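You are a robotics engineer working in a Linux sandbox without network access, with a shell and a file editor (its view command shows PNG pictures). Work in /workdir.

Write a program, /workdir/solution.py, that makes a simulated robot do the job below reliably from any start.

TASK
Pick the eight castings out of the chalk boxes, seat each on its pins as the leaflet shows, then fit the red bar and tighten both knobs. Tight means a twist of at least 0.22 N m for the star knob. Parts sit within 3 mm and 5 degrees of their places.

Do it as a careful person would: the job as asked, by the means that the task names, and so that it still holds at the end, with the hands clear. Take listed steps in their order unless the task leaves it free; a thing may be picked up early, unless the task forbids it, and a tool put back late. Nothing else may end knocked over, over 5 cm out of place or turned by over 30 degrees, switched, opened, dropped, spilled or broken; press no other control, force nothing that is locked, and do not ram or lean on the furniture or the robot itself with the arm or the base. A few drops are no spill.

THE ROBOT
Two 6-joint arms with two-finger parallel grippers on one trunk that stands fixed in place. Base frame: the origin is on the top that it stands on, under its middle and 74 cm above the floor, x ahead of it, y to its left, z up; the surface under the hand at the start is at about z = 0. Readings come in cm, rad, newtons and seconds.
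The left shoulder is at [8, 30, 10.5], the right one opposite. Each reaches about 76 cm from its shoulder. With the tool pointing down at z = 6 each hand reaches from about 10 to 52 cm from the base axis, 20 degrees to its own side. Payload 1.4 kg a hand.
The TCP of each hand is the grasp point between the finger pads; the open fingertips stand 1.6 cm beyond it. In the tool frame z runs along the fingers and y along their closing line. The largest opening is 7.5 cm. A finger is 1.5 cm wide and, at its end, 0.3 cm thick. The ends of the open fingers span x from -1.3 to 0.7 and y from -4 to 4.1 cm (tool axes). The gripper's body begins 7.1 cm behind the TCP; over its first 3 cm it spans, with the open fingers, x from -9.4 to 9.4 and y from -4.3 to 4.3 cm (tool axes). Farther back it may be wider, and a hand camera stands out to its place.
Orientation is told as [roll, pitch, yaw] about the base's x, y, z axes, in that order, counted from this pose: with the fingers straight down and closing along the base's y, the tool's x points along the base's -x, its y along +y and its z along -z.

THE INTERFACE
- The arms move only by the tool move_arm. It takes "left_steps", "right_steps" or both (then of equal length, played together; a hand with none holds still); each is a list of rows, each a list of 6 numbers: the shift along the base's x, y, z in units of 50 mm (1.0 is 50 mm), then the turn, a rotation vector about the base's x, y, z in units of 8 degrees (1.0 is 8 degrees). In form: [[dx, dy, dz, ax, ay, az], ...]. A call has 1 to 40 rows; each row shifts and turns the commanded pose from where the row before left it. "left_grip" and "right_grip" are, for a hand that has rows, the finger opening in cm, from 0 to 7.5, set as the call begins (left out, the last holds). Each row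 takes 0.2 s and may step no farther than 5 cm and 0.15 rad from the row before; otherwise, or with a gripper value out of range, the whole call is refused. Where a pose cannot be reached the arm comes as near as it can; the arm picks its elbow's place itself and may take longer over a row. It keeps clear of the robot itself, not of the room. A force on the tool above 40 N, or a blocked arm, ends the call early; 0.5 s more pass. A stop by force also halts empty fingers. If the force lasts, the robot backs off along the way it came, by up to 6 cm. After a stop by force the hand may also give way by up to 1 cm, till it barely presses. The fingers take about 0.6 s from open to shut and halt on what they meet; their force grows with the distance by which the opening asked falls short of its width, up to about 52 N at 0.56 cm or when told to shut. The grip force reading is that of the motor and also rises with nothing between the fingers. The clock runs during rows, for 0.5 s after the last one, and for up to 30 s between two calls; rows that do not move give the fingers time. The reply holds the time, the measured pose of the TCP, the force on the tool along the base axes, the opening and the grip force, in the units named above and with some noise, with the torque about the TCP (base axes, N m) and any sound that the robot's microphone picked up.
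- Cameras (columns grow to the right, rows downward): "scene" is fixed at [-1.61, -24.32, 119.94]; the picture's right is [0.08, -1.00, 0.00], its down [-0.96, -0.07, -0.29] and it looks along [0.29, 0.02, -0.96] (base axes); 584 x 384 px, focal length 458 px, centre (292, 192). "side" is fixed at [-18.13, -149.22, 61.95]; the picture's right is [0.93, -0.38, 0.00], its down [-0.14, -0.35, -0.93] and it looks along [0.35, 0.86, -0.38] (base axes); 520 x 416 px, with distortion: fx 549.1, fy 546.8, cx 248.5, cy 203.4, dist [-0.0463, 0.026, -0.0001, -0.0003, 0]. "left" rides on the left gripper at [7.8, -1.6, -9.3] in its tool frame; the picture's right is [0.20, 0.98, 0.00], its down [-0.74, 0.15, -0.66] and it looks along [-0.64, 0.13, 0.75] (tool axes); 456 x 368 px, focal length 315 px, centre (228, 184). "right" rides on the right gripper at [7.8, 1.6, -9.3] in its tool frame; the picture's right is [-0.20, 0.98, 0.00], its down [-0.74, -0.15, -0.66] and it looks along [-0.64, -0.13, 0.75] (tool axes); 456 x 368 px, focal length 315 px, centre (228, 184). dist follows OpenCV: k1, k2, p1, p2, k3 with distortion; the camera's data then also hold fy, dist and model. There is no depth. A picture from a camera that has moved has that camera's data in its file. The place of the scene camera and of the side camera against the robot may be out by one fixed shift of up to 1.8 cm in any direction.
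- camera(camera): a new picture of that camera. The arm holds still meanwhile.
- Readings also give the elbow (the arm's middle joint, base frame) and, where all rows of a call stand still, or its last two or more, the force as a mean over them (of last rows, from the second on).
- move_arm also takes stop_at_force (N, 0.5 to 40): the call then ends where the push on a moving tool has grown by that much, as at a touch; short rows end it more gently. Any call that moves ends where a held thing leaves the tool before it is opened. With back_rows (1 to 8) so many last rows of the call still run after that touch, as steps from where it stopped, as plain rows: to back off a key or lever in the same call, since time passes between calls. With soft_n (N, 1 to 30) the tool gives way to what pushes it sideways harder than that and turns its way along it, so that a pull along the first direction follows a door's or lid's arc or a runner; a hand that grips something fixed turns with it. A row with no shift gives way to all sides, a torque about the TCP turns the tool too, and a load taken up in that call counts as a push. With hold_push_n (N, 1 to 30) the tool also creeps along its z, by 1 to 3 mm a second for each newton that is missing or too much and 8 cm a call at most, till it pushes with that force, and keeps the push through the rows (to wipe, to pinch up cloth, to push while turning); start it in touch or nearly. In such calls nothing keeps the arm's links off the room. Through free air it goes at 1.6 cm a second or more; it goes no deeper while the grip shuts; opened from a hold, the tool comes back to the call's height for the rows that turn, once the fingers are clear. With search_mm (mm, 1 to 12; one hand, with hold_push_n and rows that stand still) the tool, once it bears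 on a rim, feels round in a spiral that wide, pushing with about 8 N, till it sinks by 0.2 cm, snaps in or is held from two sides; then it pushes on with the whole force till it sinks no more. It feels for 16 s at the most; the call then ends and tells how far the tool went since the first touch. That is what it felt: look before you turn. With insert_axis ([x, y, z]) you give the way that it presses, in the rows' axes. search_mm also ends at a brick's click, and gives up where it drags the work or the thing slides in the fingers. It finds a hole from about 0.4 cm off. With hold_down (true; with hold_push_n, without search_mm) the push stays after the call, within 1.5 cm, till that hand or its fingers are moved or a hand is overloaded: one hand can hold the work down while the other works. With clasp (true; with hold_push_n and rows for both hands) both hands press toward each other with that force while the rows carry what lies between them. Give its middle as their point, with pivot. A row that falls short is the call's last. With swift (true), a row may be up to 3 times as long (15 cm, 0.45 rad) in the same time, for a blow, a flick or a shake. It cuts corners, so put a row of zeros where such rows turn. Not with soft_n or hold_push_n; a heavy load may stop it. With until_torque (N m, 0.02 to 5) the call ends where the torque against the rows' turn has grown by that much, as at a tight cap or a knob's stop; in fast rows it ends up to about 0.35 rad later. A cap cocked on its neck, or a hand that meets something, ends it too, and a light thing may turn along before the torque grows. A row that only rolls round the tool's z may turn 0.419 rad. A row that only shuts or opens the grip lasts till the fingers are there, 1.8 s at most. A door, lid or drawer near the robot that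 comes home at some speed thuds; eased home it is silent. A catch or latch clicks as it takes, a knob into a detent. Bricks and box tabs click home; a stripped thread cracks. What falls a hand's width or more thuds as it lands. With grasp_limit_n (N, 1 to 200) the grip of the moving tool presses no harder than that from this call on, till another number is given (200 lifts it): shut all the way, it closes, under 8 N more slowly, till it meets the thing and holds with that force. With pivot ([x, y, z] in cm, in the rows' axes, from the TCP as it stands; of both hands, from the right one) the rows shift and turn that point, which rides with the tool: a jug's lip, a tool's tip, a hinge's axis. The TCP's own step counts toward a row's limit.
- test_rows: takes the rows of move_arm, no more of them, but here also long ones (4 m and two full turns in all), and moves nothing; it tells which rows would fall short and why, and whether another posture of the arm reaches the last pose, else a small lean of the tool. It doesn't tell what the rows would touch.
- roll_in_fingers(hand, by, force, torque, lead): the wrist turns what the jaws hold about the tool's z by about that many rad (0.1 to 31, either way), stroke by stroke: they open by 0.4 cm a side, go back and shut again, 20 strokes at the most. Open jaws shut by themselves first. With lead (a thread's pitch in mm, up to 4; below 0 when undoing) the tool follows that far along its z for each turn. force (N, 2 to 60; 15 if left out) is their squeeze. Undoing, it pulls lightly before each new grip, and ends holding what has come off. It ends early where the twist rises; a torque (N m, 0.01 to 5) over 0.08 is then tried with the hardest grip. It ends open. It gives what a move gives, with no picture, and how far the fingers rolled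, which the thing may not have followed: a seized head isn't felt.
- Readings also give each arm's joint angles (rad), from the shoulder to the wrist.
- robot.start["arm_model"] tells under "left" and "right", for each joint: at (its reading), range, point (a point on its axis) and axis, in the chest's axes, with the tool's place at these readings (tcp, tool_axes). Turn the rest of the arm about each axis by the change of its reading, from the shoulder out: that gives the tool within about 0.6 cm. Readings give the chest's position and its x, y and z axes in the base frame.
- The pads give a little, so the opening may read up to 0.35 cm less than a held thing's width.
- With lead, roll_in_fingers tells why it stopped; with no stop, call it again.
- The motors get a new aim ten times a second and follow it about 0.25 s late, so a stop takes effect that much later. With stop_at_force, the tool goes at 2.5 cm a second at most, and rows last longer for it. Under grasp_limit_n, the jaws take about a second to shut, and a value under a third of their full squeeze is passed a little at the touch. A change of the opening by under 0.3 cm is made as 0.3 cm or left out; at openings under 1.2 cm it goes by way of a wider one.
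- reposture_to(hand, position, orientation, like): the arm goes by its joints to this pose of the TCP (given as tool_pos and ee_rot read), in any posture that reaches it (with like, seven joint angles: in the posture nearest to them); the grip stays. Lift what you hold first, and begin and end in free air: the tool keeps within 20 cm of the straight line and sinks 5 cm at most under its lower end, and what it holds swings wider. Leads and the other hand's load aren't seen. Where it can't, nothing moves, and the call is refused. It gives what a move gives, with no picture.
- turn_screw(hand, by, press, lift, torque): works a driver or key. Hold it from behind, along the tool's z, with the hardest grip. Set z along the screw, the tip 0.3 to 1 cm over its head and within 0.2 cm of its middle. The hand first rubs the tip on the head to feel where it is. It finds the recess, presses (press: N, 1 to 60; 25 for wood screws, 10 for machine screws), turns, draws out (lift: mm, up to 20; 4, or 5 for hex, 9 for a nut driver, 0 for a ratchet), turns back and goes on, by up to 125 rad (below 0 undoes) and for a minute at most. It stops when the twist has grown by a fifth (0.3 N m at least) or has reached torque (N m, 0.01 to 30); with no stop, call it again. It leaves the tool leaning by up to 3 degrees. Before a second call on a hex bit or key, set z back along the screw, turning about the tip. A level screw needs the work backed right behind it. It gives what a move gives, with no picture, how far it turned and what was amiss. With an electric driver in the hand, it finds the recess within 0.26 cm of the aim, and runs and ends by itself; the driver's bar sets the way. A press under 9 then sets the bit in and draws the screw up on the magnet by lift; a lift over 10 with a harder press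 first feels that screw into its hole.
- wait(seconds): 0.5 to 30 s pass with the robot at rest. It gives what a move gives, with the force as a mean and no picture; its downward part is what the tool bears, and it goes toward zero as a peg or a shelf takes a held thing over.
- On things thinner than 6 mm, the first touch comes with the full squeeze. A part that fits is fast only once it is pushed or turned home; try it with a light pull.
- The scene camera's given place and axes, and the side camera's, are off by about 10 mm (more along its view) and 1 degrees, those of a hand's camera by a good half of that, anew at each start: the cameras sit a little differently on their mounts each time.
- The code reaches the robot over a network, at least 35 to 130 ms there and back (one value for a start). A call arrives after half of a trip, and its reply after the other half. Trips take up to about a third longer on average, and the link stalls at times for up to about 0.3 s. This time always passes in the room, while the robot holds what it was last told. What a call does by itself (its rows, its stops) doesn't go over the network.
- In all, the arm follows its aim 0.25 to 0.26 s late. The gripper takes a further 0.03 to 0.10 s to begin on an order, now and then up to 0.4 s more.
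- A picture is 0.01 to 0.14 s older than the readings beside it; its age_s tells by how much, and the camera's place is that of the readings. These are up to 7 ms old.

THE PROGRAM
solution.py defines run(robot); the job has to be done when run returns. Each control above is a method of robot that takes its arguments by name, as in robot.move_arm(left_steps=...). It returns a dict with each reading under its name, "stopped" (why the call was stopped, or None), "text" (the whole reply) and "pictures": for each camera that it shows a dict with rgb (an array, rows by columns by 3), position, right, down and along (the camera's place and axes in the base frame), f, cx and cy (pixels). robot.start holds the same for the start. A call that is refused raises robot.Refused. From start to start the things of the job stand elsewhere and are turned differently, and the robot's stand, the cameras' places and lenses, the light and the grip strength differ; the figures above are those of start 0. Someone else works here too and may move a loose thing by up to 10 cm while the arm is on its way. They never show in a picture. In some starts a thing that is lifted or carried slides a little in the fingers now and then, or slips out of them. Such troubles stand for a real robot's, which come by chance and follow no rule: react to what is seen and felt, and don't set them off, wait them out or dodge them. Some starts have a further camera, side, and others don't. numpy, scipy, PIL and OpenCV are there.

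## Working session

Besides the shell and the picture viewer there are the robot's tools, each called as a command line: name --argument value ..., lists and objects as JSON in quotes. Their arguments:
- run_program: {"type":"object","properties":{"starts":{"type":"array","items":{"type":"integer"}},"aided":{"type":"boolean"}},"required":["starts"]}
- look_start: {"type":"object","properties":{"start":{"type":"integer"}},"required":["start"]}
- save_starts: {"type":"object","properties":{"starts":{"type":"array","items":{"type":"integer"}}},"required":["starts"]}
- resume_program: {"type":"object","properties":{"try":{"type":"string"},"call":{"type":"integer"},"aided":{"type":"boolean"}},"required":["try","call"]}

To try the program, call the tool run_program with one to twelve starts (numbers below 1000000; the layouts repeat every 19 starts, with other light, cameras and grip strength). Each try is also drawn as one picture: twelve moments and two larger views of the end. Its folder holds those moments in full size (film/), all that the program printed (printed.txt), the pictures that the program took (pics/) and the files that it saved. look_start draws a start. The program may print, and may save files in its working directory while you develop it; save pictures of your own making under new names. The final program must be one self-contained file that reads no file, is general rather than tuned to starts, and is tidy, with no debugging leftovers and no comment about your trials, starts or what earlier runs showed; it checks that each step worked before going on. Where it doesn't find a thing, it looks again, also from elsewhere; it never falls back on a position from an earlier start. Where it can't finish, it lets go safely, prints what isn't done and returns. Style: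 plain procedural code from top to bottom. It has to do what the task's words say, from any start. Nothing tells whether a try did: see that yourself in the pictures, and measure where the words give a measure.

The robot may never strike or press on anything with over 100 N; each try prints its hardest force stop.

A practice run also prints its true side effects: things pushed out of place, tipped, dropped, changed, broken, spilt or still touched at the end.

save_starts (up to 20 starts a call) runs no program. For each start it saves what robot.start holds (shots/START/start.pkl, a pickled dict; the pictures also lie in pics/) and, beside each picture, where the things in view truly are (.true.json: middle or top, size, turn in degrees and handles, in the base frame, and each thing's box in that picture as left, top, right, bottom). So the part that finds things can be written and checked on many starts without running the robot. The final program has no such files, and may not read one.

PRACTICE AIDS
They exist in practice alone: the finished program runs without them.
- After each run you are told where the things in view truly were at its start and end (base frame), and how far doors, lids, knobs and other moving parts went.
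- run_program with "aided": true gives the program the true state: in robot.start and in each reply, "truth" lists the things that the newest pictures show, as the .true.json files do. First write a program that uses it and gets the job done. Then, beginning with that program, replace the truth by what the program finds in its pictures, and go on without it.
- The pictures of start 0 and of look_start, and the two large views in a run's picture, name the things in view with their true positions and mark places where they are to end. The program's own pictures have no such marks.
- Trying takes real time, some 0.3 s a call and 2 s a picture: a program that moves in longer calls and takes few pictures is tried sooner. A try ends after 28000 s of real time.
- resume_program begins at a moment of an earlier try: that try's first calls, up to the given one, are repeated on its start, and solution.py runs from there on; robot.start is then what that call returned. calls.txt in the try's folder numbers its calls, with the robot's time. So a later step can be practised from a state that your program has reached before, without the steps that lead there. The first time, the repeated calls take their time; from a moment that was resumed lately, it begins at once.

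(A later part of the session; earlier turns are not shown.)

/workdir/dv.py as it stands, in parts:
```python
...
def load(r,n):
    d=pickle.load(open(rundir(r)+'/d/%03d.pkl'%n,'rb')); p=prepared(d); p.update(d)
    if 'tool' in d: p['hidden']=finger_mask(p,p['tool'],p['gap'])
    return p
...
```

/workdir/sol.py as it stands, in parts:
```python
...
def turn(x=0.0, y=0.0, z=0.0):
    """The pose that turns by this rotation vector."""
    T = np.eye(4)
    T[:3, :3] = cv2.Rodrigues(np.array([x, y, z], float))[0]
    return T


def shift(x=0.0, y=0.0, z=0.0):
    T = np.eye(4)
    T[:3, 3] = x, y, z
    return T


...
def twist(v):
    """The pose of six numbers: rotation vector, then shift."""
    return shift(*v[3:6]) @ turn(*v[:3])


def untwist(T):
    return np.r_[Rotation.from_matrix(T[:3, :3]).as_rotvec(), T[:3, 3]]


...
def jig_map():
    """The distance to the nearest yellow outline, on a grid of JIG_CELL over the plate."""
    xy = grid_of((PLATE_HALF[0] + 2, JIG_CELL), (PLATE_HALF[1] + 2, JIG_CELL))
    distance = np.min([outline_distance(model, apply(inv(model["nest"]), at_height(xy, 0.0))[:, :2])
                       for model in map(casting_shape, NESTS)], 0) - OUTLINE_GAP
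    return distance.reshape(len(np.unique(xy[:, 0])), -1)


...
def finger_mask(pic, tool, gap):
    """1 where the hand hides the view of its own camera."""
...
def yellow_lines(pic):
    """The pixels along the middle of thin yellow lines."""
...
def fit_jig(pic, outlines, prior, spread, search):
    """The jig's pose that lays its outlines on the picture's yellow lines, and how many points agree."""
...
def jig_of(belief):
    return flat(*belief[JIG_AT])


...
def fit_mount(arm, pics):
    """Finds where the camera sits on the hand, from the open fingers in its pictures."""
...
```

View /workdir/v/a.png

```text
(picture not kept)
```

```bash
cd /workdir; cat src/10_geom.py src/20_edges.py src/40_find.py
```

```text
# ---------------------------------------------------------------- poses

def turn(x=0.0, y=0.0, z=0.0):
    """The pose that turns by this rotation vector."""
    T = np.eye(4)
    T[:3, :3] = cv2.Rodrigues(np.array([x, y, z], float))[0]
    return T


def shift(x=0.0, y=0.0, z=0.0):
    T = np.eye(4)
    T[:3, 3] = x, y, z
    return T


def flat(x, y, yaw, z=0.0):
    """The pose of a thing that lies level."""
    return shift(x, y, z) @ turn(z=yaw)


def twist(v):
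    """The pose of six numbers: rotation vector, then shift."""
    return shift(*v[3:6]) @ turn(*v[:3])


def untwist(T):
    return np.r_[Rotation.from_matrix(T[:3, :3]).as_rotvec(), T[:3, 3]]


def yaw_of(T):
    return np.arctan2(T[1, 0] - T[0, 1], T[0, 0] + T[1, 1])


def tilt_of(T):
    return np.arccos(np.clip(T[2, 2], -1, 1))


def levelled(T, z=None):
    return flat(T[0, 3], T[1, 3], yaw_of(T), T[2, 3] if z is None else z)


def apply(T, points):
    return np.asarray(points) @ T[:3, :3].T + T[:3, 3]


def apply_each(poses, points):
    return np.swapaxes(poses[..., :3, :3] @ points.T + poses[..., :3, 3:], -1, -2)


def at_height(xy, z):
    xy = np.asarray(xy, float)
    return np.concatenate([xy, np.broadcast_to(z, xy.shape[:-1])[..., None]], -1)


def spokes(count):
    angles = np.arange(count) * 2 * np.pi / count
    return np.c_[np.cos(angles), np.sin(angles)]


def hinge(axis, angles):
    """A stack of poses that turn about the x, y or z axis (0, 1, 2)."""
    T = np.tile(np.eye(4), np.shape(angles) + (1, 1))
    i, j = (axis + 1) % 3, (axis + 2) % 3
    T[..., i, i] = T[..., j, j] = np.cos(angles)
    T[..., j, i], T[..., i, j] = np.sin(angles), -np.sin(angles)
    return T


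def forward(side, q):
    """The tool's pose at joint angles (azimuth, shoulder, elbow, pitch, yaw, roll), or a stack of such."""
    azimuth, shoulder, elbow, pitch, yaw, roll = np.moveaxis(q, -1, 0)
    return (shift(*BASE[side], SHOULDER_Z) @ hinge(2, azimuth) @ shift(SHOULDER_OUT) @ hinge(1, shoulder)
            @ shift(z=UPPER_ARM) @ hinge(1, elbow - np.pi / 2) @ shift(FOREARM[0], 0, FOREARM[1])
            @ hinge(1, pitch - np.pi / 2) @ shift(z=-WRIST) @ hinge(0, yaw) @ shift(z=-HAND)
            @ hinge(2, roll) @ shift(-TCP_OUT) @ DOWN)


def inverse(side, T):
    """The joint angles for one tool pose or a stack of them. Too far a pose gives a straight elbow."""
    x, z = T[..., :3, 0], T[..., :3, 2]
    w = T[..., :3, 3] - TCP_OUT * x - HAND * z - [*BASE[side], SHOULDER_Z]
    azimuth = np.arctan2(w[..., 1], w[..., 0])
    c, s = np.cos(azimuth), np.sin(azimuth)
    yaw = np.arcsin(np.clip(c * z[..., 1] - s * z[..., 0], -1, 1))
    pitch = np.arctan2(-c * z[..., 0] - s * z[..., 1], -z[..., 2])
    ahead = np.stack([c * np.cos(pitch), s * np.cos(pitch), -np.sin(pitch)], -1)
    roll = np.arctan2(-(x * np.cross(ahead, z)).sum(-1), -(x * ahead).sum(-1))
    r = np.hypot(w[..., 0], w[..., 1]) - SHOULDER_OUT + WRIST * np.sin(pitch)
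    h = w[..., 2] + WRIST * np.cos(pitch)
    length = np.hypot(*FOREARM)
    bend = np.arccos(np.clip((r * r + h * h - UPPER_ARM ** 2 - length ** 2) / (2 * UPPER_ARM * length), -1, 1))
    shoulder = np.arctan2(r, h) - np.arctan2(length * np.sin(bend), UPPER_ARM + length * np.cos(bend))
    elbow = bend + np.arctan2(FOREARM[1], FOREARM[0])
    return np.stack([azimuth, shoulder, elbow, pitch + np.pi - shoulder - elbow, yaw, roll], -1)

# ---------------------------------------------------------------- pictures and edges

def prepared(picture):
    """Adds the given camera pose and the channels that the finders work on."""
    rgb = picture["rgb"].astype(np.float32)
    axes = Rotation.from_matrix(np.c_[picture["right"], picture["down"], picture["along"]])
    given = shift(*picture["position"])
    given[:3, :3] = axes.as_matrix()
    red, green, blue, shade = (cv2.GaussianBlur(np.log(channel + 30), (0, 0), 0.7)
                               for channel in (*cv2.split(rgb), rgb.mean(2)))
    return dict(picture, given=given, pose=given, colour=rgb, shade=shade, red=red - green, blue=blue - red,
                mauve=(red + blue) / 2 - green, hidden=np.zeros_like(shade))


def project(pic, T, points):
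    """The pixels of points of a thing whose pose is T."""
    p = apply(inv(pic["pose"]) @ T, points)
    return p[..., :2] / np.maximum(p[..., 2:], 0.1) * pic["f"] + [pic["cx"], pic["cy"]]


def on_plane(pic, camera, pixels, z):
    """Where the rays of these pixels meet the plane at height z, and how far off that is."""
    rays = at_height((pixels - [pic["cx"], pic["cy"]]) / pic["f"], 1.0) @ camera[:3, :3].T
    depth = (z - camera[2, 3]) / np.minimum(rays[..., 2], -1e-3)
    return camera[:2, 3] + rays[..., :2] * depth[..., None], depth


def sample(image, pixels):
    if not pixels.size:
        return np.zeros(pixels.shape[:-1], np.float32)
    uv = (pixels.reshape(-1, pixels.shape[-2], 2) - 0.5).astype(np.float32)
    values = [cv2.remap(image, uv[i:i + 30000], None, cv2.INTER_LINEAR, borderMode=cv2.BORDER_REPLICATE)
              for i in range(0, len(uv), 30000)]
    return np.concatenate(values).reshape(pixels.shape[:-1] + image.shape[2:])


def in_sight(pic, pixels):
    rows, columns = pic["hidden"].shape
    inside = ((pixels > 2) & (pixels < [columns - 2, rows - 2])).all(-1)
    return inside & (sample(pic["hidden"], pixels) < 0.5)


def edge_points(points, along, brighter):
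    """Edge model: each point with a step along its edge and a step toward the brighter side."""
    return np.stack([points, points + 0.02 * along, points + 0.02 * brighter], 1)


def level_edges(xy, z, brighter):
    return edge_points(at_height(xy, z), at_height(brighter[:, ::-1] * [-1, 1], 0.0), at_height(brighter, 0.0))


def edge_pixels(pic, T, edges):
    uv = project(pic, T, edges)
    normal = (uv[:, 1] - uv[:, 0])[:, ::-1] * [-1, 1]
    normal *= (np.sign((normal * (uv[:, 2] - uv[:, 0])).sum(1)) / (norm(normal, axis=1) + 1e-9))[:, None]
    return uv[:, 0], normal


def best_shift(pic, channel, edges, T, shifts, blur=1.5):
    """Of T moved by each of these shifts, the pose whose edges match best, and its score."""
    image = cv2.GaussianBlur(pic[channel], (0, 0), blur)
    normal = edge_pixels(pic, T, edges)[1] * blur
    uv = project(pic, T, edges[:, 0] + shifts[:, None])
    slope = sample(image, uv + normal) - sample(image, uv - normal)
    score = (np.tanh(slope / 0.12) * in_sight(pic, uv)).mean(1)
    return T @ shift(*shifts[score.argmax()]), score.max()


def linearised(function, v):
    value = function(v)
    return value, np.stack([(function(v + 1e-3 * d) - value) / 1e-3 for d in np.eye(len(v))], 1)


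def solve(residuals, v, steps, soft):
    """Gauss-Newton steps on robustly weighted pixel errors and a unit prior: result and covariance."""
    for _ in range(steps):
        r, jacobian = linearised(residuals, v)
        weighted = jacobian.T / (1 + (r / soft) ** 2) * PIXEL_WEIGHT
        covariance = inv(weighted @ jacobian + np.eye(len(v)))
        v = v - covariance @ (weighted @ r + v)
    return v, covariance


def fit_edges(pic, channel, edges, prior, spread, start=None, reaches=(6, 4, 2.5, 1.5)):
    """The pose near the prior that lays the model on the picture's edges.

    spread is the prior's uncertainty as a twist. The result also has the pose's covariance, the
    share of the model that is in sight, and the share of that which lies on edges.
    """
    v = np.zeros(6) if start is None else untwist(inv(prior) @ start) / spread
    for reach in reaches:
        uv, normal = edge_pixels(pic, prior @ twist(v * spread), edges)
        steps = np.arange(-reach - 1, reach + 1.1, 0.25)
        profile = sample(pic[channel], uv[:, None] + steps[:, None] * normal[:, None])
        slope, steps = profile[:, 8:] - profile[:, :-8], steps[4:-4]
        pick = (slope * np.exp(-0.5 * (steps / reach) ** 2)).argmax(1)
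        seen = in_sight(pic, uv)
        good = seen & (slope[np.arange(len(uv)), pick] > 0.06) & (abs(steps[pick]) < reach)
        goal = ((uv + steps[pick, None] * normal) * normal).sum(1)

        def errors(v):
            return ((project(pic, prior @ twist(v * spread), edges[:, 0]) * normal).sum(1) - goal)[good]

        v, covariance = solve(errors, v, 3, reach / 3)
    good[good] = abs(errors(v)) < 1.0
    return dict(pose=prior @ twist(v * spread), covariance=covariance * np.outer(spread, spread),
                good=good, seen=seen.mean(), match=good.sum() / max(seen.sum(), 25))


def grid_of(*spans):
    """All points of a grid, each axis given as (half width, step)."""
    axes = [np.arange(-half, half + 1e-6, step) for half, step in spans]
    return np.stack(np.meshgrid(*axes, indexing="ij"), -1).reshape(-1, len(spans))

# ---------------------------------------------------------------- finding things in a picture

def yellow_lines(pic):
    """The pixels along the middle of thin yellow lines."""
    rgb = np.log(pic["colour"] + 30)
    yellow = cv2.GaussianBlur((rgb[..., 0] + rgb[..., 1]) / 2 - rgb[..., 2], (0, 0), 1.3)
    gy, gx = np.gradient(yellow)
    gxy, gxx = np.gradient(gx)
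    gyy = np.gradient(gy, axis=0)
    curve = (gxx + gyy) / 2 - np.hypot((gxx - gyy) / 2, gxy)
    angle = 0.5 * np.arctan2(2 * gxy, gxx - gyy) + np.pi / 2
    nx, ny = np.cos(angle), np.sin(angle)
    step = -(gx * nx + gy * ny) / np.minimum(curve, -1e-6)
    around = cv2.blur(pic["shade"], (9, 9))
    line = (curve < -0.014) & (abs(step) < 0.6) & (pic["shade"] > around) & (pic["red"] < 0.25) & (pic["hidden"] == 0)
    rows, columns = np.nonzero(line)
    return np.c_[columns + 0.5 + (step * nx)[line], rows + 0.5 + (step * ny)[line]]


def off_outline(outlines, xy):
    cells = (xy + np.add(PLATE_HALF, 2)) / JIG_CELL
    return map_coordinates(outlines, np.moveaxis(cells, -1, 0), order=1, mode="nearest")


def fit_jig(pic, outlines, prior, spread, search):
    """The jig's pose that lays its outlines on the picture's yellow lines, and how many points agree."""
    pixels = yellow_lines(pic)
    xy, depth = on_plane(pic, inv(prior) @ pic["pose"], pixels, 0.0)
    near = (abs(xy) < np.add(PLATE_HALF, search)).all(1)
    pixels, xy, scale = pixels[near], xy[near], pic["f"] / depth[near]
    if len(pixels) < 60:
        return dict(count=0, match=0.0)
    shifts = grid_of((search, 0.2), (search, 0.2))
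    score = np.exp(-(off_outline(outlines, xy[::1 + len(xy) // 400] - shifts[:, None]) / 0.25) ** 2).mean(1)

    def errors(v):
        camera = inv(prior @ twist(v * spread)) @ pic["pose"]
        return off_outline(outlines, on_plane(pic, camera, pixels, 0.0)[0]) * scale

    v = np.r_[0, 0, 0, shifts[score.argmax()], 0] / spread
    for soft in (6, 3, 1.5, 0.7):
        v, covariance = solve(errors, v, 3, soft)
    agree = abs(errors(v)) < 0.8
    return dict(pose=prior @ twist(v * spread), covariance=covariance * np.outer(spread, spread),
                count=agree.sum(), match=agree.mean())


def top_view(pic, channel, corner, size, cell, z):
    """A channel resampled on the plane at height z, rows along x and columns along y."""
    x, y = (corner[i] + cell * np.arange(int(size[i] / cell)) for i in (0, 1))
    points = at_height(np.stack(np.meshgrid(x, y, indexing="ij"), -1), z)
    pixels = project(pic, np.eye(4), points)
    return sample(pic[channel], pixels), in_sight(pic, pixels)


def peaks(image, floor, apart, most):
    """The highest local maxima, as (row, column)."""
    top = (image >= cv2.dilate(image, np.ones((apart, apart), np.uint8))) & (image > floor)
    return np.argwhere(top)[np.argsort(-image[top])[:most]]


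def ring_response(view, visible, radius, bore, cell):
    """How much each place of a top view looks like a bright boss with a dark bore."""
    reach = int((radius + 0.45) / cell)
    r = np.hypot(*np.mgrid[-reach:reach + 1, -reach:reach + 1]) * cell
    zones = [r < bore, (r > bore + 0.08) & (r < radius - 0.05), (r > radius + 0.08) & (r < radius + 0.45)]
    hole, face, rim = (cv2.filter2D(view, -1, (zone / zone.sum()).astype(np.float32)) for zone in zones)
    quarters = []
    for way in spokes(4):
        zone = zones[1] & (np.tensordot(way, np.mgrid[-reach:reach + 1, -reach:reach + 1], 1) * cell > 0.6 * r)
        quarters.append(cv2.filter2D(view, -1, (zone / zone.sum()).astype(np.float32)))
    return np.where(visible, np.minimum(np.min(quarters, 0) - hole, 2 * (face - rim) + 0.1), 0).astype(np.float32)


def casting_template(model, blur):
    """Points on and around a casting, with the shade expected there."""
    xy = grid_of((7.0, 0.2), (5.0, 0.2))
    outside = outline_distance(model, xy)
    r = norm(xy[:, None] - model["bosses"][:, :2], axis=2)

    def smooth(values, width):
        return cv2.GaussianBlur(values.reshape(71, -1).astype(np.float32), (0, 0), width / 0.2).ravel()

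    def within(radii):
        return np.clip((radii - r).max(1) / 0.2 + 0.5, 0, 1)

    value = np.where(outside < -0.1, 0.15, -0.6 * smooth(outside < 0, 0.8))
    value += within(model["bosses"][:, 2] - 0.05) * (0.5 - value)
    value += within(model["bosses"][:, 3]) * (-0.7 - value)
    z = np.select([within(model["bosses"][:, 2] + 0.3) > 0, outside < 0], [CASTING_HEIGHT, WEB_HEIGHT], 0.7)
    return at_height(xy, z)[outside < 0.6], smooth(value, blur)[outside < 0.6]


def likeness(pic, template, poses):
    """The correlation of the picture with a template at each pose, less for what is out of sight."""
    points, value = template
    pixels = project(pic, np.eye(4), apply_each(poses, points))
    weight = in_sight(pic, pixels).astype(np.float32)
    count = weight.sum(1, keepdims=True) + 1e-6
    seen = sample(pic["shade"], pixels)
    seen = (seen - (seen * weight).sum(1, keepdims=True) / count) * weight
    value = (value - (value * weight).sum(1, keepdims=True) / count) * weight
    spread = ((seen ** 2).sum(1) + 0.05 ** 2 * count[:, 0]) * ((value ** 2).sum(1) + 1e-6)
    return (seen * value).sum(1) / np.sqrt(spread) * np.sqrt(weight.mean(1))


def spot_castings(pic, models, corner, size, cell):
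    """Likely places of these castings on the table within an area: (likeness, name, pose), best first."""
    view, visible = top_view(pic, "shade", corner, size, cell, CASTING_HEIGHT)
    rings = {(r, bore): ring_response(view, visible, r, bore, cell)
             for r, bore in {tuple(b[2:]) for model in models for b in model["bosses"]}}
    loose = {key: cv2.dilate(image, np.ones((3, 3), np.uint8)) for key, image in rings.items()}
    angles = np.arange(180) * 2 * DEG
    turns = np.array([turn(z=angle)[:2, :2] for angle in angles])
    blur = max(0.08, 0.6 * pic["pose"][2, 3] / pic["f"])
    found = []
    for model in models:
        bosses, template, tried = model["bosses"], casting_template(model, blur), []
        for anchor in bosses[:2]:
            spots = corner + cell * peaks(rings[tuple(anchor[2:])], 0.03, int(1.2 / cell) | 1, 60)
            places = spots[:, None, None] + np.einsum("aij,bj->abi", turns, bosses[:, :2] - anchor[:2])
            for spot, place in zip(spots, places):
                cells = (place - corner)[..., ::-1] / cell + 0.5
                fit = np.mean([np.tanh(sample(loose[tuple(b[2:])], cells[None, :, i])[0] / 0.2)
                               for i, b in enumerate(bosses)], 0)
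                tried += [(fit[a], flat(*spot, angles[a]) @ shift(*-anchor[:2]))
                          for a, _ in peaks(fit[:, None], 0.1, 9, 3)]
        poses = np.array([T for _, T in sorted(tried, key=lambda entry: -entry[0])[:60]]).reshape(-1, 4, 4)
        if not len(poses):
            continue
        for T in poses[np.argsort(-likeness(pic, template, poses))[:6]]:
            for step in (0.2, 0.1, 0.1):
                options = T @ np.array([flat(x * step, y * step, a * step / 4) for x, y, a in grid_of(*[(1, 1)] * 3)])
                scores = likeness(pic, template, options)
                T = options[scores.argmax()]
            found.append((scores.max(), model["name"], T))
    return sorted(found, key=lambda entry: -entry[0])


def spot_rectangle(pic, channel, half, z):
    """The place on the table of a rectangle that stands out in this channel: (likeness, pose)."""
    view, visible = top_view(pic, channel, *TABLE, 0.5, z)
    view = np.where(visible, np.clip((view - np.median(view[visible])) / 0.3, 0, 1), 0.3).astype(np.float32)
    reach = np.ceil(np.hypot(*half) + 3)
    xy = grid_of((reach, 0.5), (reach, 0.5))
    best = (0.0, np.eye(4))
    for angle in np.arange(-90, 90, 2) * DEG:
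        outside = (abs(xy @ turn(z=angle)[:2, :2]) - half).max(1).reshape(int(4 * reach + 1), -1)
        inner, rim = outside < 0, (outside > 0.5) & (outside < 3)
        response = cv2.filter2D(view, -1, (inner / inner.sum() - rim / rim.sum()).astype(np.float32))
        if response.max() > best[0]:
            cell = np.unravel_index(response.argmax(), response.shape)
            best = (response.max(), flat(*(TABLE[0] + 0.5 * np.array(cell)), angle))
    return best


def spot_knobs(pic, corner, size, cell):
    """Likely places of knobs within an area, as discs darker and less green than the table: (likeness, pose)."""
    pic = dict(pic, knob=pic["shade"] - 3 * pic["mauve"])
    view, visible = top_view(pic, "knob", corner, size, cell, KNOB_HEIGHT - 0.5)
    if not visible.any():
        return []
    view -= np.median(view[visible])
    reach, found = int(3.6 / cell), []
    offsets = np.mgrid[-reach:reach + 1, -reach:reach + 1] * cell
    r = np.hypot(*offsets)
    inner, outer = [], []
    for way in spokes(6):
        sector = np.tensordot(way, offsets, 1) >= 0.8 * r
        for means, zone in ((inner, sector & (r < 1.5)), (outer, sector & (r > 2.6) & (r < 3.6))):
            means.append(cv2.filter2D(view, -1, (zone / zone.sum()).astype(np.float32)))
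    around = np.median(outer, 0)
    contrast = np.minimum(around - np.max(inner, 0), 0.4) - (np.sort(abs(outer - around), 0)[3] + abs(around)) / 2
    visible[[0, 1, 2, -3, -2, -1]] = visible[:, [0, 1, 2, -3, -2, -1]] = False
    contrast = np.where(visible, cv2.blur(contrast, (3, 3)), 0).astype(np.float32)
    for spot in map(tuple, peaks(contrast, 0.1, int(4 / cell) | 1, 16)):
        dark = view < 0.4 * around[spot] + 0.6 * np.mean(inner, 0)[spot]
        labels = cv2.connectedComponents(dark.astype(np.uint8))[1]
        if (labels == labels[spot]).sum() * cell ** 2 < 25:
            found.append((3 * contrast[spot], flat(*(corner + cell * np.array(spot)), 0.0)))
    return found


def spot_leaflet(pic, jig):
    """The ends of the foot of the leaflet's stand: the near edge of the white area beyond the jig."""
    corner, cell = jig[:2, 3] + [8, -50], 0.25
    view, visible = top_view(pic, "shade", corner, (36, 100), cell, 0.0)
    table = np.median(top_view(pic, "shade", corner - [25, 0], (25, 100), 1.0, 0.0)[0])
    white = cv2.morphologyEx((visible & (view > table + 0.25)).astype(np.uint8), cv2.MORPH_CLOSE, np.ones((5, 5)))
    count, labels, stats, _ = cv2.connectedComponentsWithStats(white)
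    if count < 2 or stats[1:, cv2.CC_STAT_AREA].max() * cell ** 2 < 100:
        return None
    area = labels == 1 + stats[1:, cv2.CC_STAT_AREA].argmax()
    columns = np.flatnonzero(area.any(0))
    front = corner + cell * np.c_[area.argmax(0)[columns], columns]
    lines = [(slope, x) for slope in np.arange(-0.5, 0.5, 0.01) for x in front[::8] @ [1, -slope]]
    on_line = max((abs(front @ [1, -slope] - x) < 0.5 for slope, x in lines), key=np.sum)
    return front[on_line][[0, -1]]
```

```bash
cd /workdir; cat > t_c107.py <<'EOF'
from dv import *
import json
outl=jig_map()
r='14_107'
pics=[load(r,n) for n in (2,3,4)]
b=pics[0]['belief']; jig=jig_of(b); print(b[:4])
arm=dict(given_mount=pics[0]['mount'],mount=pics[0]['mount'])
fit_mount(arm,pics); print(untwist(inv(arm['given_mount'])@arm['mount']))
wide = np.array([0.06] * 3 + [3.0, 3.0, 1.5])
for p in pics:
    p['pose']=p['tool']@arm['mount']; p['hidden']=finger_mask(p,p['tool'],p['gap'])
    print(p['n'],len(yellow_lines(p)))
    for half in (0,np.pi):
        for z in (-3,-2,-1,0,1,2,3):
            f=fit_jig(p,outl,jig@shift(z=z)@turn(z=half),wide,7.0)
            print('  ',int(half),z,f['count'],'%.2f'%f['match'],untwist(inv(jig)@f['pose'])*[57,57,57,1,1,1] if 'pose' in f else '')
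EOF
python t_c107.py | head -60; cat shots/12/*scene.true.json 2>/dev/null | head -c 600; ls shots/12 shots/12/pics
```

```text
[33.5 26.5  0.   1.2]
[0.   0.   0.01 0.01 0.09 1.01]
2 1903
   0 -3 176 0.10 [-3.29 -6.18 -6.55 -0.85 -0.4  -0.88]
   0 -2 159 0.09 [-2.17 -5.15 -5.37 -1.21 -0.52 -0.53]
   0 -1 178 0.10 [-3.6  -0.36 -4.48 -2.78 -1.09  0.97]
   0 0 162 0.09 [ 0.3  -2.71 -2.02 -2.06 -0.93  0.06]
   0 1 179 0.10 [-1.31 -2.27 -1.68 -2.07 -0.76  1.3 ]
   0 2 149 0.08 [ 0.78 -0.26  0.93 -2.71 -1.06  2.09]
   0 3 159 0.09 [ 1.71  2.52  3.06 -1.96 -3.53  3.  ]
   3 -3 177 0.10 [ -2.86   4.6  176.56   0.59   1.23  -1.07]
   3 -2 122 0.07 [-12.05  -0.95 174.39  -2.71   0.84  -1.29]
   3 -1 183 0.10 [  -0.4     3.39 -173.78    0.84   -0.73   -0.88]
   3 0 190 0.11 [  -0.61   -0.44 -178.05   -1.85   -0.81    1.04]
   3 1 226 0.13 [  -0.65   -0.93 -179.     -2.25   -1.43    1.61]
   3 2 247 0.14 [ -1.5    1.3  177.62  -2.34  -1.83   1.92]
   3 3 164 0.09 [ -0.86  -2.75 178.55  -5.    -2.16   2.83]
3 1440
   0 -3 169 0.13 [ 3.63 -0.99 -4.41  1.43  4.47 -3.42]
   0 -2 174 0.13 [-3.72 -1.94 -3.29 -1.08  5.26 -1.01]
   0 -1 158 0.12 [-0.22 -0.39 -2.79 -0.89  5.5  -0.72]
   0 0 115 0.08 [-1.81  4.88  3.46  0.94 -0.4   1.27]
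   0 1 112 0.08 [-1.49  4.91  3.9   1.17 -0.33  1.18]
   0 2 167 0.12 [-1.8  -0.63 -3.48 -3.61  3.22  2.41]
   0 3 119 0.09 [ 1.    0.42 -0.98 -2.43 -2.37  3.29]
   3 -3 128 0.10 [ -3.95   0.73 176.74  -1.37   6.7   -2.98]
   3 -2 197 0.14 [ -1.48  -2.97 178.5   -0.87   0.02  -1.1 ]
   3 -1 215 0.16 [  -0.37    4.75 -178.38   -0.98   -0.02   -0.96]
   3 0 211 0.15 [  -0.82    4.82 -177.99   -1.05   -0.06   -0.91]
   3 1 123 0.09 [  2.22   6.9  178.58  -7.81   5.02   2.42]
   3 2 192 0.14 [  -2.58   -2.98 -178.43   -4.49   -2.73    2.9 ]
   3 3 204 0.15 [  -4.02    8.17 -175.79   -3.51   -1.9     2.03]
4 1247
   0 -3 104 0.12 [ 0.27  1.    4.39  5.97  4.96 -3.18]
   0 -2 74 0.08 [ 0.49  3.35  5.97 -2.74 -0.99 -0.78]
   0 -1 62 0.06 [-0.6   3.48  9.73 -2.52 -3.05  0.04]
   0 0 97 0.09 [-3.87 -1.71 -2.46 -1.55 -4.44  2.35]
   0 1 77 0.07 [ 1.91 -0.48  0.54  0.39 -2.77  0.41]
   0 2 92 0.08 [-1.62 -2.66 -4.76 -0.89 -4.71  3.11]
   0 3 167 0.15 [-0.16 -0.07 -4.59 -1.01 -4.38  3.5 ]
   3 -3 94 0.11 [  -3.99   -1.47 -171.81   -1.79    2.08   -2.28]
   3 -2 133 0.14 [  -3.68    0.81 -175.24    0.11   -0.33   -0.88]
   3 -1 119 0.12 [  -4.54    2.63 -173.55    0.06   -0.8    -0.56]
   3 0 74 0.07 [  -3.69   -1.29 -174.51   -0.62   -0.22    1.2 ]
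   3 1 100 0.09 [  -1.25   -1.27 -177.13   -2.69   -1.18    1.88]
   3 2 169 0.15 [  -3.25    0.38 -176.9    -0.5    -2.12    2.75]
   3 3 183 0.16 [  0.59  -2.03 177.44  -0.22  -1.93   2.78]
shots/12:
pics
start.pkl

shots/12/pics:
000_left.json
000_left.png
000_left.true.json
000_right.json
000_right.png
000_right.true.json
000_scene.json
000_scene.png
000_scene.true.json
000_side.json
000_side.png
000_side.true.json
```

```bash
cd /workdir; cat > t_c107.py <<'EOF'
from dv import *
import json,time
outl=jig_map()
r='14_107'
pics=[load(r,n) for n in (2,3,4)]
b=pics[0]['belief']; jig=jig_of(b); print(b[:4])
arm=dict(given_mount=pics[0]['mount'],mount=pics[0]['mount'])
fit_mount(arm,pics); print(untwist(inv(arm['given_mount'])@arm['mount']))
wide = np.array([0.06] * 3 + [3.0, 3.0, 1.5])
rng=np.random.default_rng(0)
for p in pics:
    p['pose']=p['tool']@arm['mount']; p['hidden']=finger_mask(p,p['tool'],p['gap'])
    t=time.time();ok=0
    for k in range(60):
        v=rng.normal(size=6)*[.06,.06,.06,0,0,1.5]
        for half in (0,np.pi):
            f=fit_jig(p,outl,jig@twist(v)@turn(z=half),wide,7.0)
            if f['match']>.3: ok+=1; print('  ',p['n'],k,int(half),f['count'],'%.2f'%f['match'],untwist(inv(jig@turn(z=half))@f['pose'])*[57,57,57,1,1,1]) if ok<4 else 0
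    print(p['n'],ok,time.time()-t)
EOF
python t_c107.py | head -60; grep -h calibrated runs/01[234]_start*/log.txt | cut -c1-200
```

```text
[33.5 26.5  0.   1.2]
[0.   0.   0.01 0.01 0.09 1.01]
   2 8 0 1579 0.87 [ 5.05  4.85 -4.89 -1.62 -0.79  1.76]
   2 11 0 1579 0.87 [ 5.05  4.85 -4.89 -1.62 -0.79  1.76]
   2 15 0 970 0.54 [ 4.49  4.35 -5.5  -1.55 -0.75  1.68]
2 5 30.608672857284546
   3 2 0 1178 0.86 [ 4.72  5.36 -4.92 -2.31 -1.03  1.15]
   3 7 0 1174 0.86 [ 4.72  5.36 -4.92 -2.31 -1.03  1.15]
   3 12 0 1165 0.84 [ 4.73  5.34 -4.93 -2.31 -1.03  1.14]
3 8 26.417778253555298
   4 6 0 944 0.82 [ 3.63  4.37 -5.7  -0.36 -0.68  2.65]
4 1 27.923174619674683
  12   38.4 calibrated True [ 31.71 -25.27  -0.02   1.21] [ 0.36  0.32  0.45 -0.14 -1.21 -0.06  0.05  0.01  0.1   0.06 -0.19] [-0.01  0.    0.    0.32  0.39 -0.4 ]
  23   72.7 calibrated True [ 31.49 -25.52  -0.02   1.21] [-0.58 -1.02  1.15  0.02 -0.96 -0.34  0.09  0.02  0.08 -0.31  0.21] [-0.   -0.   -0.   -0.31 -0.06  0.35]
  12   38.1 calibrated True [ 31.67 -25.35  -0.01   1.21] [ 0.2   0.43  0.5   0.47 -0.91 -0.61  0.14  0.1  -0.01  0.06  0.02] [-0.   -0.   -0.    0.26  0.12  0.03]
  23   71.9 calibrated True [ 32.22 -25.05   0.     1.22] [-0.28 -0.65  0.75 -1.4  -0.09 -0.88  0.13  0.   -0.07 -0.58  0.2 ] [-0.   -0.    0.    0.28  0.3  -0.38]
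  15   42.5 calibrated True [33.47 -4.46 -0.    1.23] [-0.02  0.16  0.   -2.75  1.2  -2.1   0.68  0.04 -0.28 -0.09 -0.17] [ 0.    0.01  0.01 -0.08 -0.06 -0.7 ]
  26   77.3 calibrated True [31.93 -5.89 -0.04  1.22] [-1.05  0.32  0.7   1.38 -3.01 -2.07  0.39  0.03  0.49 -0.04  0.18] [-0.   -0.   -0.01 -0.49  0.01 -0.65]
  16   44.5 calibrated True [26.25 -9.38  0.01  1.21] [-0.3   0.21  1.35  2.09  3.82 -3.07  0.61 -0.01 -0.13  0.07 -0.01] [ 0.    0.    0.   -0.43 -0.04  0.55]
  27   78.5 calibrated True [26.14 -9.81  0.01  1.18] [-0.48 -0.24  0.9   1.11  2.6   3.21 -0.09  0.   -0.22 -0.21 -0.18] [-0.   -0.   -0.01 -0.04 -0.44 -0.3 ]
  15   42.4 calibrated True [32.05  5.29  0.01  1.22] [-0.42  0.3   0.76 -1.14  2.04  0.59  1.04  0.01  0.41 -0.23  0.05] [-0.   -0.    0.    0.71  0.44  0.2 ]
  26   74.2 calibrated True [33.09  4.69 -0.02  1.23] [-2.04 -0.55  0.2  -4.09  1.86 -1.04  0.07 -0.03  0.11 -0.53  0.46] [-0.   -0.   -0.    0.01 -0.06 -0.67]
  12   41.0 calibrated True [ 31.95 -14.41   0.01   1.21] [-0.08  0.24  0.69  0.57  2.76 -1.53  0.09 -0.02 -0.53  0.29 -0.16] [-0.    0.01  0.02 -0.12 -0.28 -1.31]
  23   74.8 calibrated True [ 31.43 -14.86   0.     1.21] [ 0.82 -0.69  1.31 -0.3  -0.6  -1.68  0.45  0.01 -0.15 -0.19 -0.06] [ 0.   -0.   -0.   -0.12  0.28 -1.58]
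  12   37.3 calibrated True [32.23 24.65 -0.    1.21] [ 0.18  0.05  0.5  -0.47 -0.9  -0.56  0.34  0.02  0.58  0.03  0.16] [-0.   -0.01 -0.01 -0.1  -0.08  0.53]
  23   70.5 calibrated True [31.52 25.26  0.    1.2 ] [-1.36 -0.93  1.2  -0.36  2.96 -0.01  0.23  0.01 -0.14 -0.3   0.03] [ 0.    0.   -0.01 -0.2   0.12  0.25]
  12   37.7 calibrated True [ 31.65 -25.35   0.     1.2 ] [ 0.32  0.6   0.08  0.92 -1.    2.11  0.17  0.   -0.03  0.35 -0.28] [ 0.01 -0.   -0.   -0.63  0.41 -0.45]
  23   71.9 calibrated True [ 32.12 -25.07   0.01   1.22] [ 0.3  -0.96  0.97 -1.58 -0.21  1.61  0.27  0.    0.01 -0.24 -0.01] [0.   0.   0.   0.32 0.09 0.02]
  12   36.8 calibrated False [29.  26.   0.   1.2] [0. 0. 0. 0. 0. 0. 0. 0. 0. 0. 0.] [-0.   -0.   -0.    0.21  0.08 -1.17]
  12   40.6 calibrated True [31.53 14.53 -0.01  1.21] [-0.12 -0.29  1.42  0.84 -2.02  0.02  0.24  0.02  0.37  0.14  0.11] [ 0.    0.    0.   -0.    0.26 -0.1 ]
  23   73.5 calibrated True [33.07 13.71 -0.05  1.24] [-2.32 -0.17  0.07 -3.89 -1.19  0.72  0.46  0.02  0.03 -0.25 -0.24] [-0.    0.    0.   -0.13  0.07 -0.7 ]
  12   38.7 calibrated True [ 32.52 -24.99  -0.01   1.21] [ 0.55  0.28  0.25 -0.59 -1.3  -1.26 -0.    0.   -0.04  0.27  0.08] [ 0.    0.    0.    0.19 -0.2  -0.89]
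  23   73.7 calibrated True [ 30.76 -25.66  -0.04   1.22] [-3.42 -0.36  1.16  2.24  3.3  -0.85 -0.04  0.02  0.06 -0.35  0.37] [-0.    0.    0.    0.09  0.58  0.06]
  15   41.8 calibrated True [31.29 -5.35 -0.01  1.22] [ 0.26  0.69  0.4   1.24 -1.03 -0.83  0.37  0.02 -0.12  0.14 -0.23] [-0.    0.   -0.   -0.19  0.38 -0.86]
  26   76.5 calibrated True [32.27 -4.8   0.02  1.23] [ 1.7  -0.04  0.22 -2.28 -1.1   1.43  0.7   0.02 -0.08 -0.15 -0.19] [-0.   -0.   -0.01  1.08  0.33 -0.44]
  12   38.4 calibrated True [26.39 20.   -0.    1.2 ] [-0.32 -0.15  1.25  0.99  0.54  1.   -0.18 -0.01  0.43  0.41 -0.05] [ 0.01 -0.   -0.   -0.69  0.11  0.36]
  23   73.8 calibrated True [26.92 19.91 -0.01  1.21] [-1.17 -0.61  0.69 -0.57  2.18  2.53  0.2   0.02  0.02 -0.51  0.05] [-0.01  0.    0.   -0.4  -0.83  0.59]
  16   46.1 calibrated True [26.01 -9.09  0.01  1.2 ] [-0.49 -0.32  2.04  1.93  3.79 -3.07  0.71  0.   -0.27  0.06 -0.11] [ 0.   -0.   -0.01 -0.09  0.13  0.  ]
  27   82.4 calibrated True [26.08 -9.73  0.01  1.18] [-0.39 -0.03  0.63  1.12  2.66  2.92 -0.17  0.01 -0.   -0.38  0.  ] [-0.   -0.   -0.01 -0.18 -0.07 -0.09]
  15   43.8 calibrated True [32.14  5.29  0.01  1.22] [-0.37  0.33  0.7  -1.06  2.01  0.8   0.54  0.01  0.32  0.24 -0.  ] [0.01 0.   0.   0.04 0.01 1.35]
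  26   78.0 calibrated True [33.09  4.72 -0.02  1.24] [-1.89 -0.6   0.34 -4.2   1.9  -0.46  0.33 -0.02 -0.38 -0.41  0.27] [-0.01  0.01  0.    0.26  0.65 -1.32]
  12   40.0 calibrated True [ 31.5  -14.51  -0.     1.2 ] [-0.62 -0.1   1.18  0.46  2.71 -1.68 -0.   -0.01 -0.16  0.24 -0.06] [ 0.    0.   -0.   -0.51 -0.1   0.13]
  23   74.1 calibrated True [ 31.46 -14.95   0.     1.2 ] [ 0.69 -0.76  1.33 -0.35 -0.56 -1.88  0.42  0.    0.15 -0.38  0.1 ] [-0.   -0.    0.    0.03  0.3   0.18]
  12   37.1 calibrated True [31.89 24.93  0.    1.21] [ 0.49  0.19  0.44 -0.48 -0.87 -0.71  0.15  0.    0.47  0.18  0.14] [-0.   -0.   -0.   -0.46 -0.12 -0.73]
  23   71.4 calibrated True [31.57 25.36 -0.    1.2 ] [-1.11 -0.91  1.2  -0.29  3.05 -0.77  0.39  0.01  0.1  -0.64  0.3 ] [ 0.    0.    0.   -0.22  0.26  0.06]
  12   38.1 calibrated True [ 31.81 -25.34  -0.02   1.2 ] [ 0.49  0.38  0.62  0.4  -1.15  1.67 -0.09 -0.02  0.03  0.32 -0.18] [-0.    0.   -0.    0.24 -0.08 -0.87]
  23   72.5 calibrated True [ 32.31 -25.2   -0.     1.21] [-0.09 -0.52  0.53 -1.57 -0.27  1.65  0.16  0.   -0.12 -0.19 -0.14] [ 0.   -0.   -0.01  0.09  0.23 -0.62]
  16   45.5 calibrated True [26.44 -9.34  0.01  1.21] [-0.18  0.24  1.34  2.12  3.74 -3.11  0.51  0.   -0.18 -0.07  0.17] [ 0.    0.    0.    0.55  0.57 -0.74]
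  27   81.0 calibrated True [26.07 -9.77 -0.    1.19] [-0.43 -0.24  0.99  1.07  2.54  2.16  0.35 -0.01 -0.27 -0.16 -0.42] [-0.   -0.   -0.   -0.48 -0.22 -0.84]
  12   38.1 calibrated True [ 32.05 -14.48  -0.     1.2 ] [-0.17  0.38  0.27  0.68  2.87 -1.95  0.29 -0.01 -0.17  0.41 -0.01] [0.01 0.   0.   0.03 0.16 0.79]
  23   71.9 calibrated True [ 31.6  -15.07  -0.01   1.19] [ 0.29 -0.68  1.31 -0.52 -0.54 -1.6   0.39  0.   -0.02 -0.3   0.12] [-0.   -0.   -0.    0.17  0.2   0.08]
  10   34.7 calibrated True [ 31.9  -25.25  -0.     1.2 ] [ 0.51  0.34  0.6   0.63 -0.97  2.15 -0.12 -0.    0.07  0.21 -0.19] [ 0.    0.    0.   -0.08  0.21  0.1 ]
  21   68.8 calibrated True [ 32.09 -25.13   0.     1.21] [ 0.12 -0.86  0.96 -1.45 -0.29  1.62  0.21  0.   -0.19 -0.55 -0.12] [-0.   -0.   -0.    0.27 -0.16  0.33]
  12   39.1 calibrated True [26.4  20.02 -0.    1.2 ] [-0.32 -0.09  1.19  1.    0.57  0.98 -0.13 -0.01  0.44  0.45 -0.04] [ 0.01 -0.   -0.01 -0.69  0.11  0.36]
  23   74.3 calibrated True [26.93 19.92 -0.01  1.21] [-1.14 -0.62  0.71 -0.58  2.16  2.43  0.22  0.02  0.01 -0.52 -0.  ] [-0.01  0.    0.   -0.4  -0.82  0.59]
  15   45.3 calibrated True [32.16  5.32  0.01  1.22] [-0.38  0.39  0.61 -1.07  2.01  0.82  0.52  0.01  0.33  0.25 -0.01] [0.01 0.   0.   0.04 0.02 1.35]
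  26   80.0 calibrated True [33.15  4.71 -0.02  1.24] [-1.84 -0.48  0.25 -4.24  1.91 -0.51  0.2  -0.02 -0.33 -0.37  0.3 ] [-0.01  0.01  0.    0.26  0.65 -1.33]
  12   38.2 calibrated True [31.94 24.93  0.    1.21] [ 0.48  0.32  0.23 -0.41 -0.9  -0.7   0.17  0.    0.43  0.11  0.13] [-0.   -0.   -0.   -0.45 -0.1  -0.75]
  23   72.3 calibrated True [31.59 25.38 -0.    1.19] [-1.08 -0.89  1.1  -0.25  3.02 -0.72  0.33  0.01  0.08 -0.57  0.29] [-0.    0.    0.   -0.22  0.26  0.06]
  12   39.4 calibrated True [ 31.78 -25.31  -0.02   1.2 ] [ 0.46  0.36  0.65  0.46 -1.15  1.79 -0.11 -0.03 -0.01  0.28 -0.2 ] [-0.    0.   -0.    0.25 -0.08 -0.87]
  23   74.8 calibrated True [ 32.27 -25.19  -0.     1.21] [-0.06 -0.61  0.65 -1.56 -0.26  1.72  0.2   0.   -0.09 -0.2  -0.14] [ 0.   -0.   -0.01  0.08  0.24 -0.62]
  12   40.7 calibrated True [28.05 14.84 -0.    1.22] [ 0.18 -0.06  0.44 -2.81 -0.7  -0.69  0.15 -0.01  0.29  0.17  0.17] [-0.   -0.    0.    0.29 -0.1  -1.09]
  23   74.3 calibrated True [26.75 15.6   0.02  1.22] [ 1.95 -0.4   1.05  0.66 -0.51  1.23  0.3   0.    0.03 -0.44 -0.28] [-0.01  0.    0.   -0.67 -0.28 -0.6 ]
  12   37.8 calibrated False [33.5 26.5  0.   1.2] [0. 0. 0. 0. 0. 0. 0. 0. 0. 0. 0.] [0.   0.   0.01 0.01 0.09 1.01]
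  12   41.8 calibrated True [31.59 14.59 -0.01  1.2 ] [-0.04 -0.16  1.21  0.99 -2.07  0.46  0.11  0.01 -0.03 -0.1  -0.02] [-0.01 -0.   -0.    0.11  0.19  0.09]
  23   76.6 calibrated True [33.23 13.73 -0.04  1.22] [-2.04  0.01 -0.26 -3.8  -1.25  0.57  0.56  0.    0.22 -0.24  0.01] [-0.   -0.    0.    0.05 -0.2  -0.63]
  12   40.0 calibrated True [ 32.1  -25.4   -0.01   1.21] [ 0.15  0.39  0.44 -0.95 -1.28 -1.11 -0.08 -0.03 -0.22  0.2   0.09] [-0.   -0.   -0.01  0.53  0.15 -0.95]
  23   76.3 calibrated True [ 30.75 -25.73  -0.04   1.22] [-3.57 -0.46  1.27  2.26  3.28 -0.54  0.29  0.01 -0.16 -0.31  0.28] [ 0.    0.    0.    0.83  0.8  -0.3 ]
  15   42.4 calibrated True [31.13 -5.37 -0.01  1.21] [ 0.07  0.42  0.78  1.19 -1.11 -0.96  0.49  0.02 -0.08  0.07 -0.24] [ 0.    0.    0.   -0.04  0.71 -0.52]
  26   78.5 calibrated True [32.24 -4.8   0.02  1.22] [ 1.75 -0.05  0.29 -2.32 -1.18  1.24  0.67  0.02  0.16  0.03 -0.15] [-0.   -0.   -0.01 -0.23 -1.05 -0.33]
  12   39.9 calibrated True [27.78 19.59 -0.01  1.21] [-0.08  0.04  0.74 -1.92 -1.35 -1.13 -0.13 -0.03  0.3   0.25  0.2 ] [ 0.    0.    0.01  0.21  0.1  -1.29]
  23   75.7 calibrated True [26.29 20.49  0.02  1.22] [ 0.81 -0.66  1.56  0.67  0.97  0.39  0.31  0.01 -0.13 -0.44 -0.23] [-0.    0.    0.   -0.31  0.36 -0.65]
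```

```bash
cd /workdir; cat ed.py; grep -n "def jig_map" -A22 src/30_models.py; grep -n "fit_jig\|off_outline" src/*.py; grep -l "calibrated False" runs/01*/log.txt
```

```text
def sub(p,*pairs):
    p='/workdir/src/'+p; s=open(p).read()
    for a,b in zip(pairs[::2],pairs[1::2]):
        assert a in s,(p,a); s=s.replace(a,b)
    open(p,'w').write(s)
def func(p,name,new):
    import re
    p='/workdir/src/'+p; s=open(p).read()
    m=re.search(r'^def %s\(.*?(?=^def |^# -----|\Z)'%name,s,re.S|re.M); assert m,(p,name)
    tail=s[m.end():]
    s=s[:m.start()]+(new.strip('\n')+('\n\n\n' if tail else '\n') if new else '')+tail
    open(p,'w').write(s)
144:def jig_map():
145-    """The distance to the nearest yellow outline, on a grid of JIG_CELL over the plate."""
146-    xy = grid_of((PLATE_HALF[0] + 2, JIG_CELL), (PLATE_HALF[1] + 2, JIG_CELL))
147-    distance = np.min([outline_distance(model, apply(inv(model["nest"]), at_height(xy, 0.0))[:, :2])
148-                       for model in map(casting_shape, NESTS)], 0) - OUTLINE_GAP
149-    return distance.reshape(len(np.unique(xy[:, 0])), -1)
150-
151-
152-def jig_model():
153-    """The pads, pins, posts and studs of the jig, and in its relief also the plate's top."""
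154-    prisms = []
155-    for model in map(casting_shape, NESTS):
156-        bores = np.c_[apply(model["nest"], at_height(model["bosses"][:, :2], 0.0))[:, :2], model["bosses"][:, 3]]
157-        prisms += [prism([bore + [0, 0, PAD_OUT]], 0.0, PAD_TOP) for bore in bores]
158-        prisms += [prism([bore], PAD_TOP, top)
159-                   for bore, top in zip(bores[model["pinned"]], (INNER_PIN_TOP, PIN_TOP, PIN_TOP))]
160-    for y in (-STUD_Y, STUD_Y):
161-        prisms += [prism([(0, y, 1.0)], 0.0, POST_TOP), prism([(0, y, 0.4)], POST_TOP, STUD_TOP)]
162-    model = solid(prisms)
163-    plate = at_height(grid_of((PLATE_HALF[0], MAP_CELL / 2), (PLATE_HALF[1], MAP_CELL / 2)), 0.0)
164-    return dict(model, relief=np.r_[model["relief"], plate])
165-
166-
src/40_find.py:21:def off_outline(outlines, xy):
src/40_find.py:26:def fit_jig(pic, outlines, prior, spread, search):
src/40_find.py:35:    score = np.exp(-(off_outline(outlines, xy[::1 + len(xy) // 400] - shifts[:, None]) / 0.25) ** 2).mean(1)
src/40_find.py:39:        return off_outline(outlines, on_plane(pic, camera, pixels, 0.0)[0]) * scale
src/60_see.py:57:    fit = fit_jig(pic, job["outlines"], jig, np.array([0.02] * 3 + [0.6] * 3), 0.8)
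src/60_see.py:114:    trials = [(fit_jig(pic, job["outlines"], jig @ shift(z=z) @ turn(z=half), wide, 7.0), half, pic)
src/60_see.py:122:        fit = fit_jig(aim_camera(job, pic), job["outlines"], jig_of(job["belief"]), wide / 2, 3.0)
runs/012_start31/log.txt
runs/014_start107/log.txt
```

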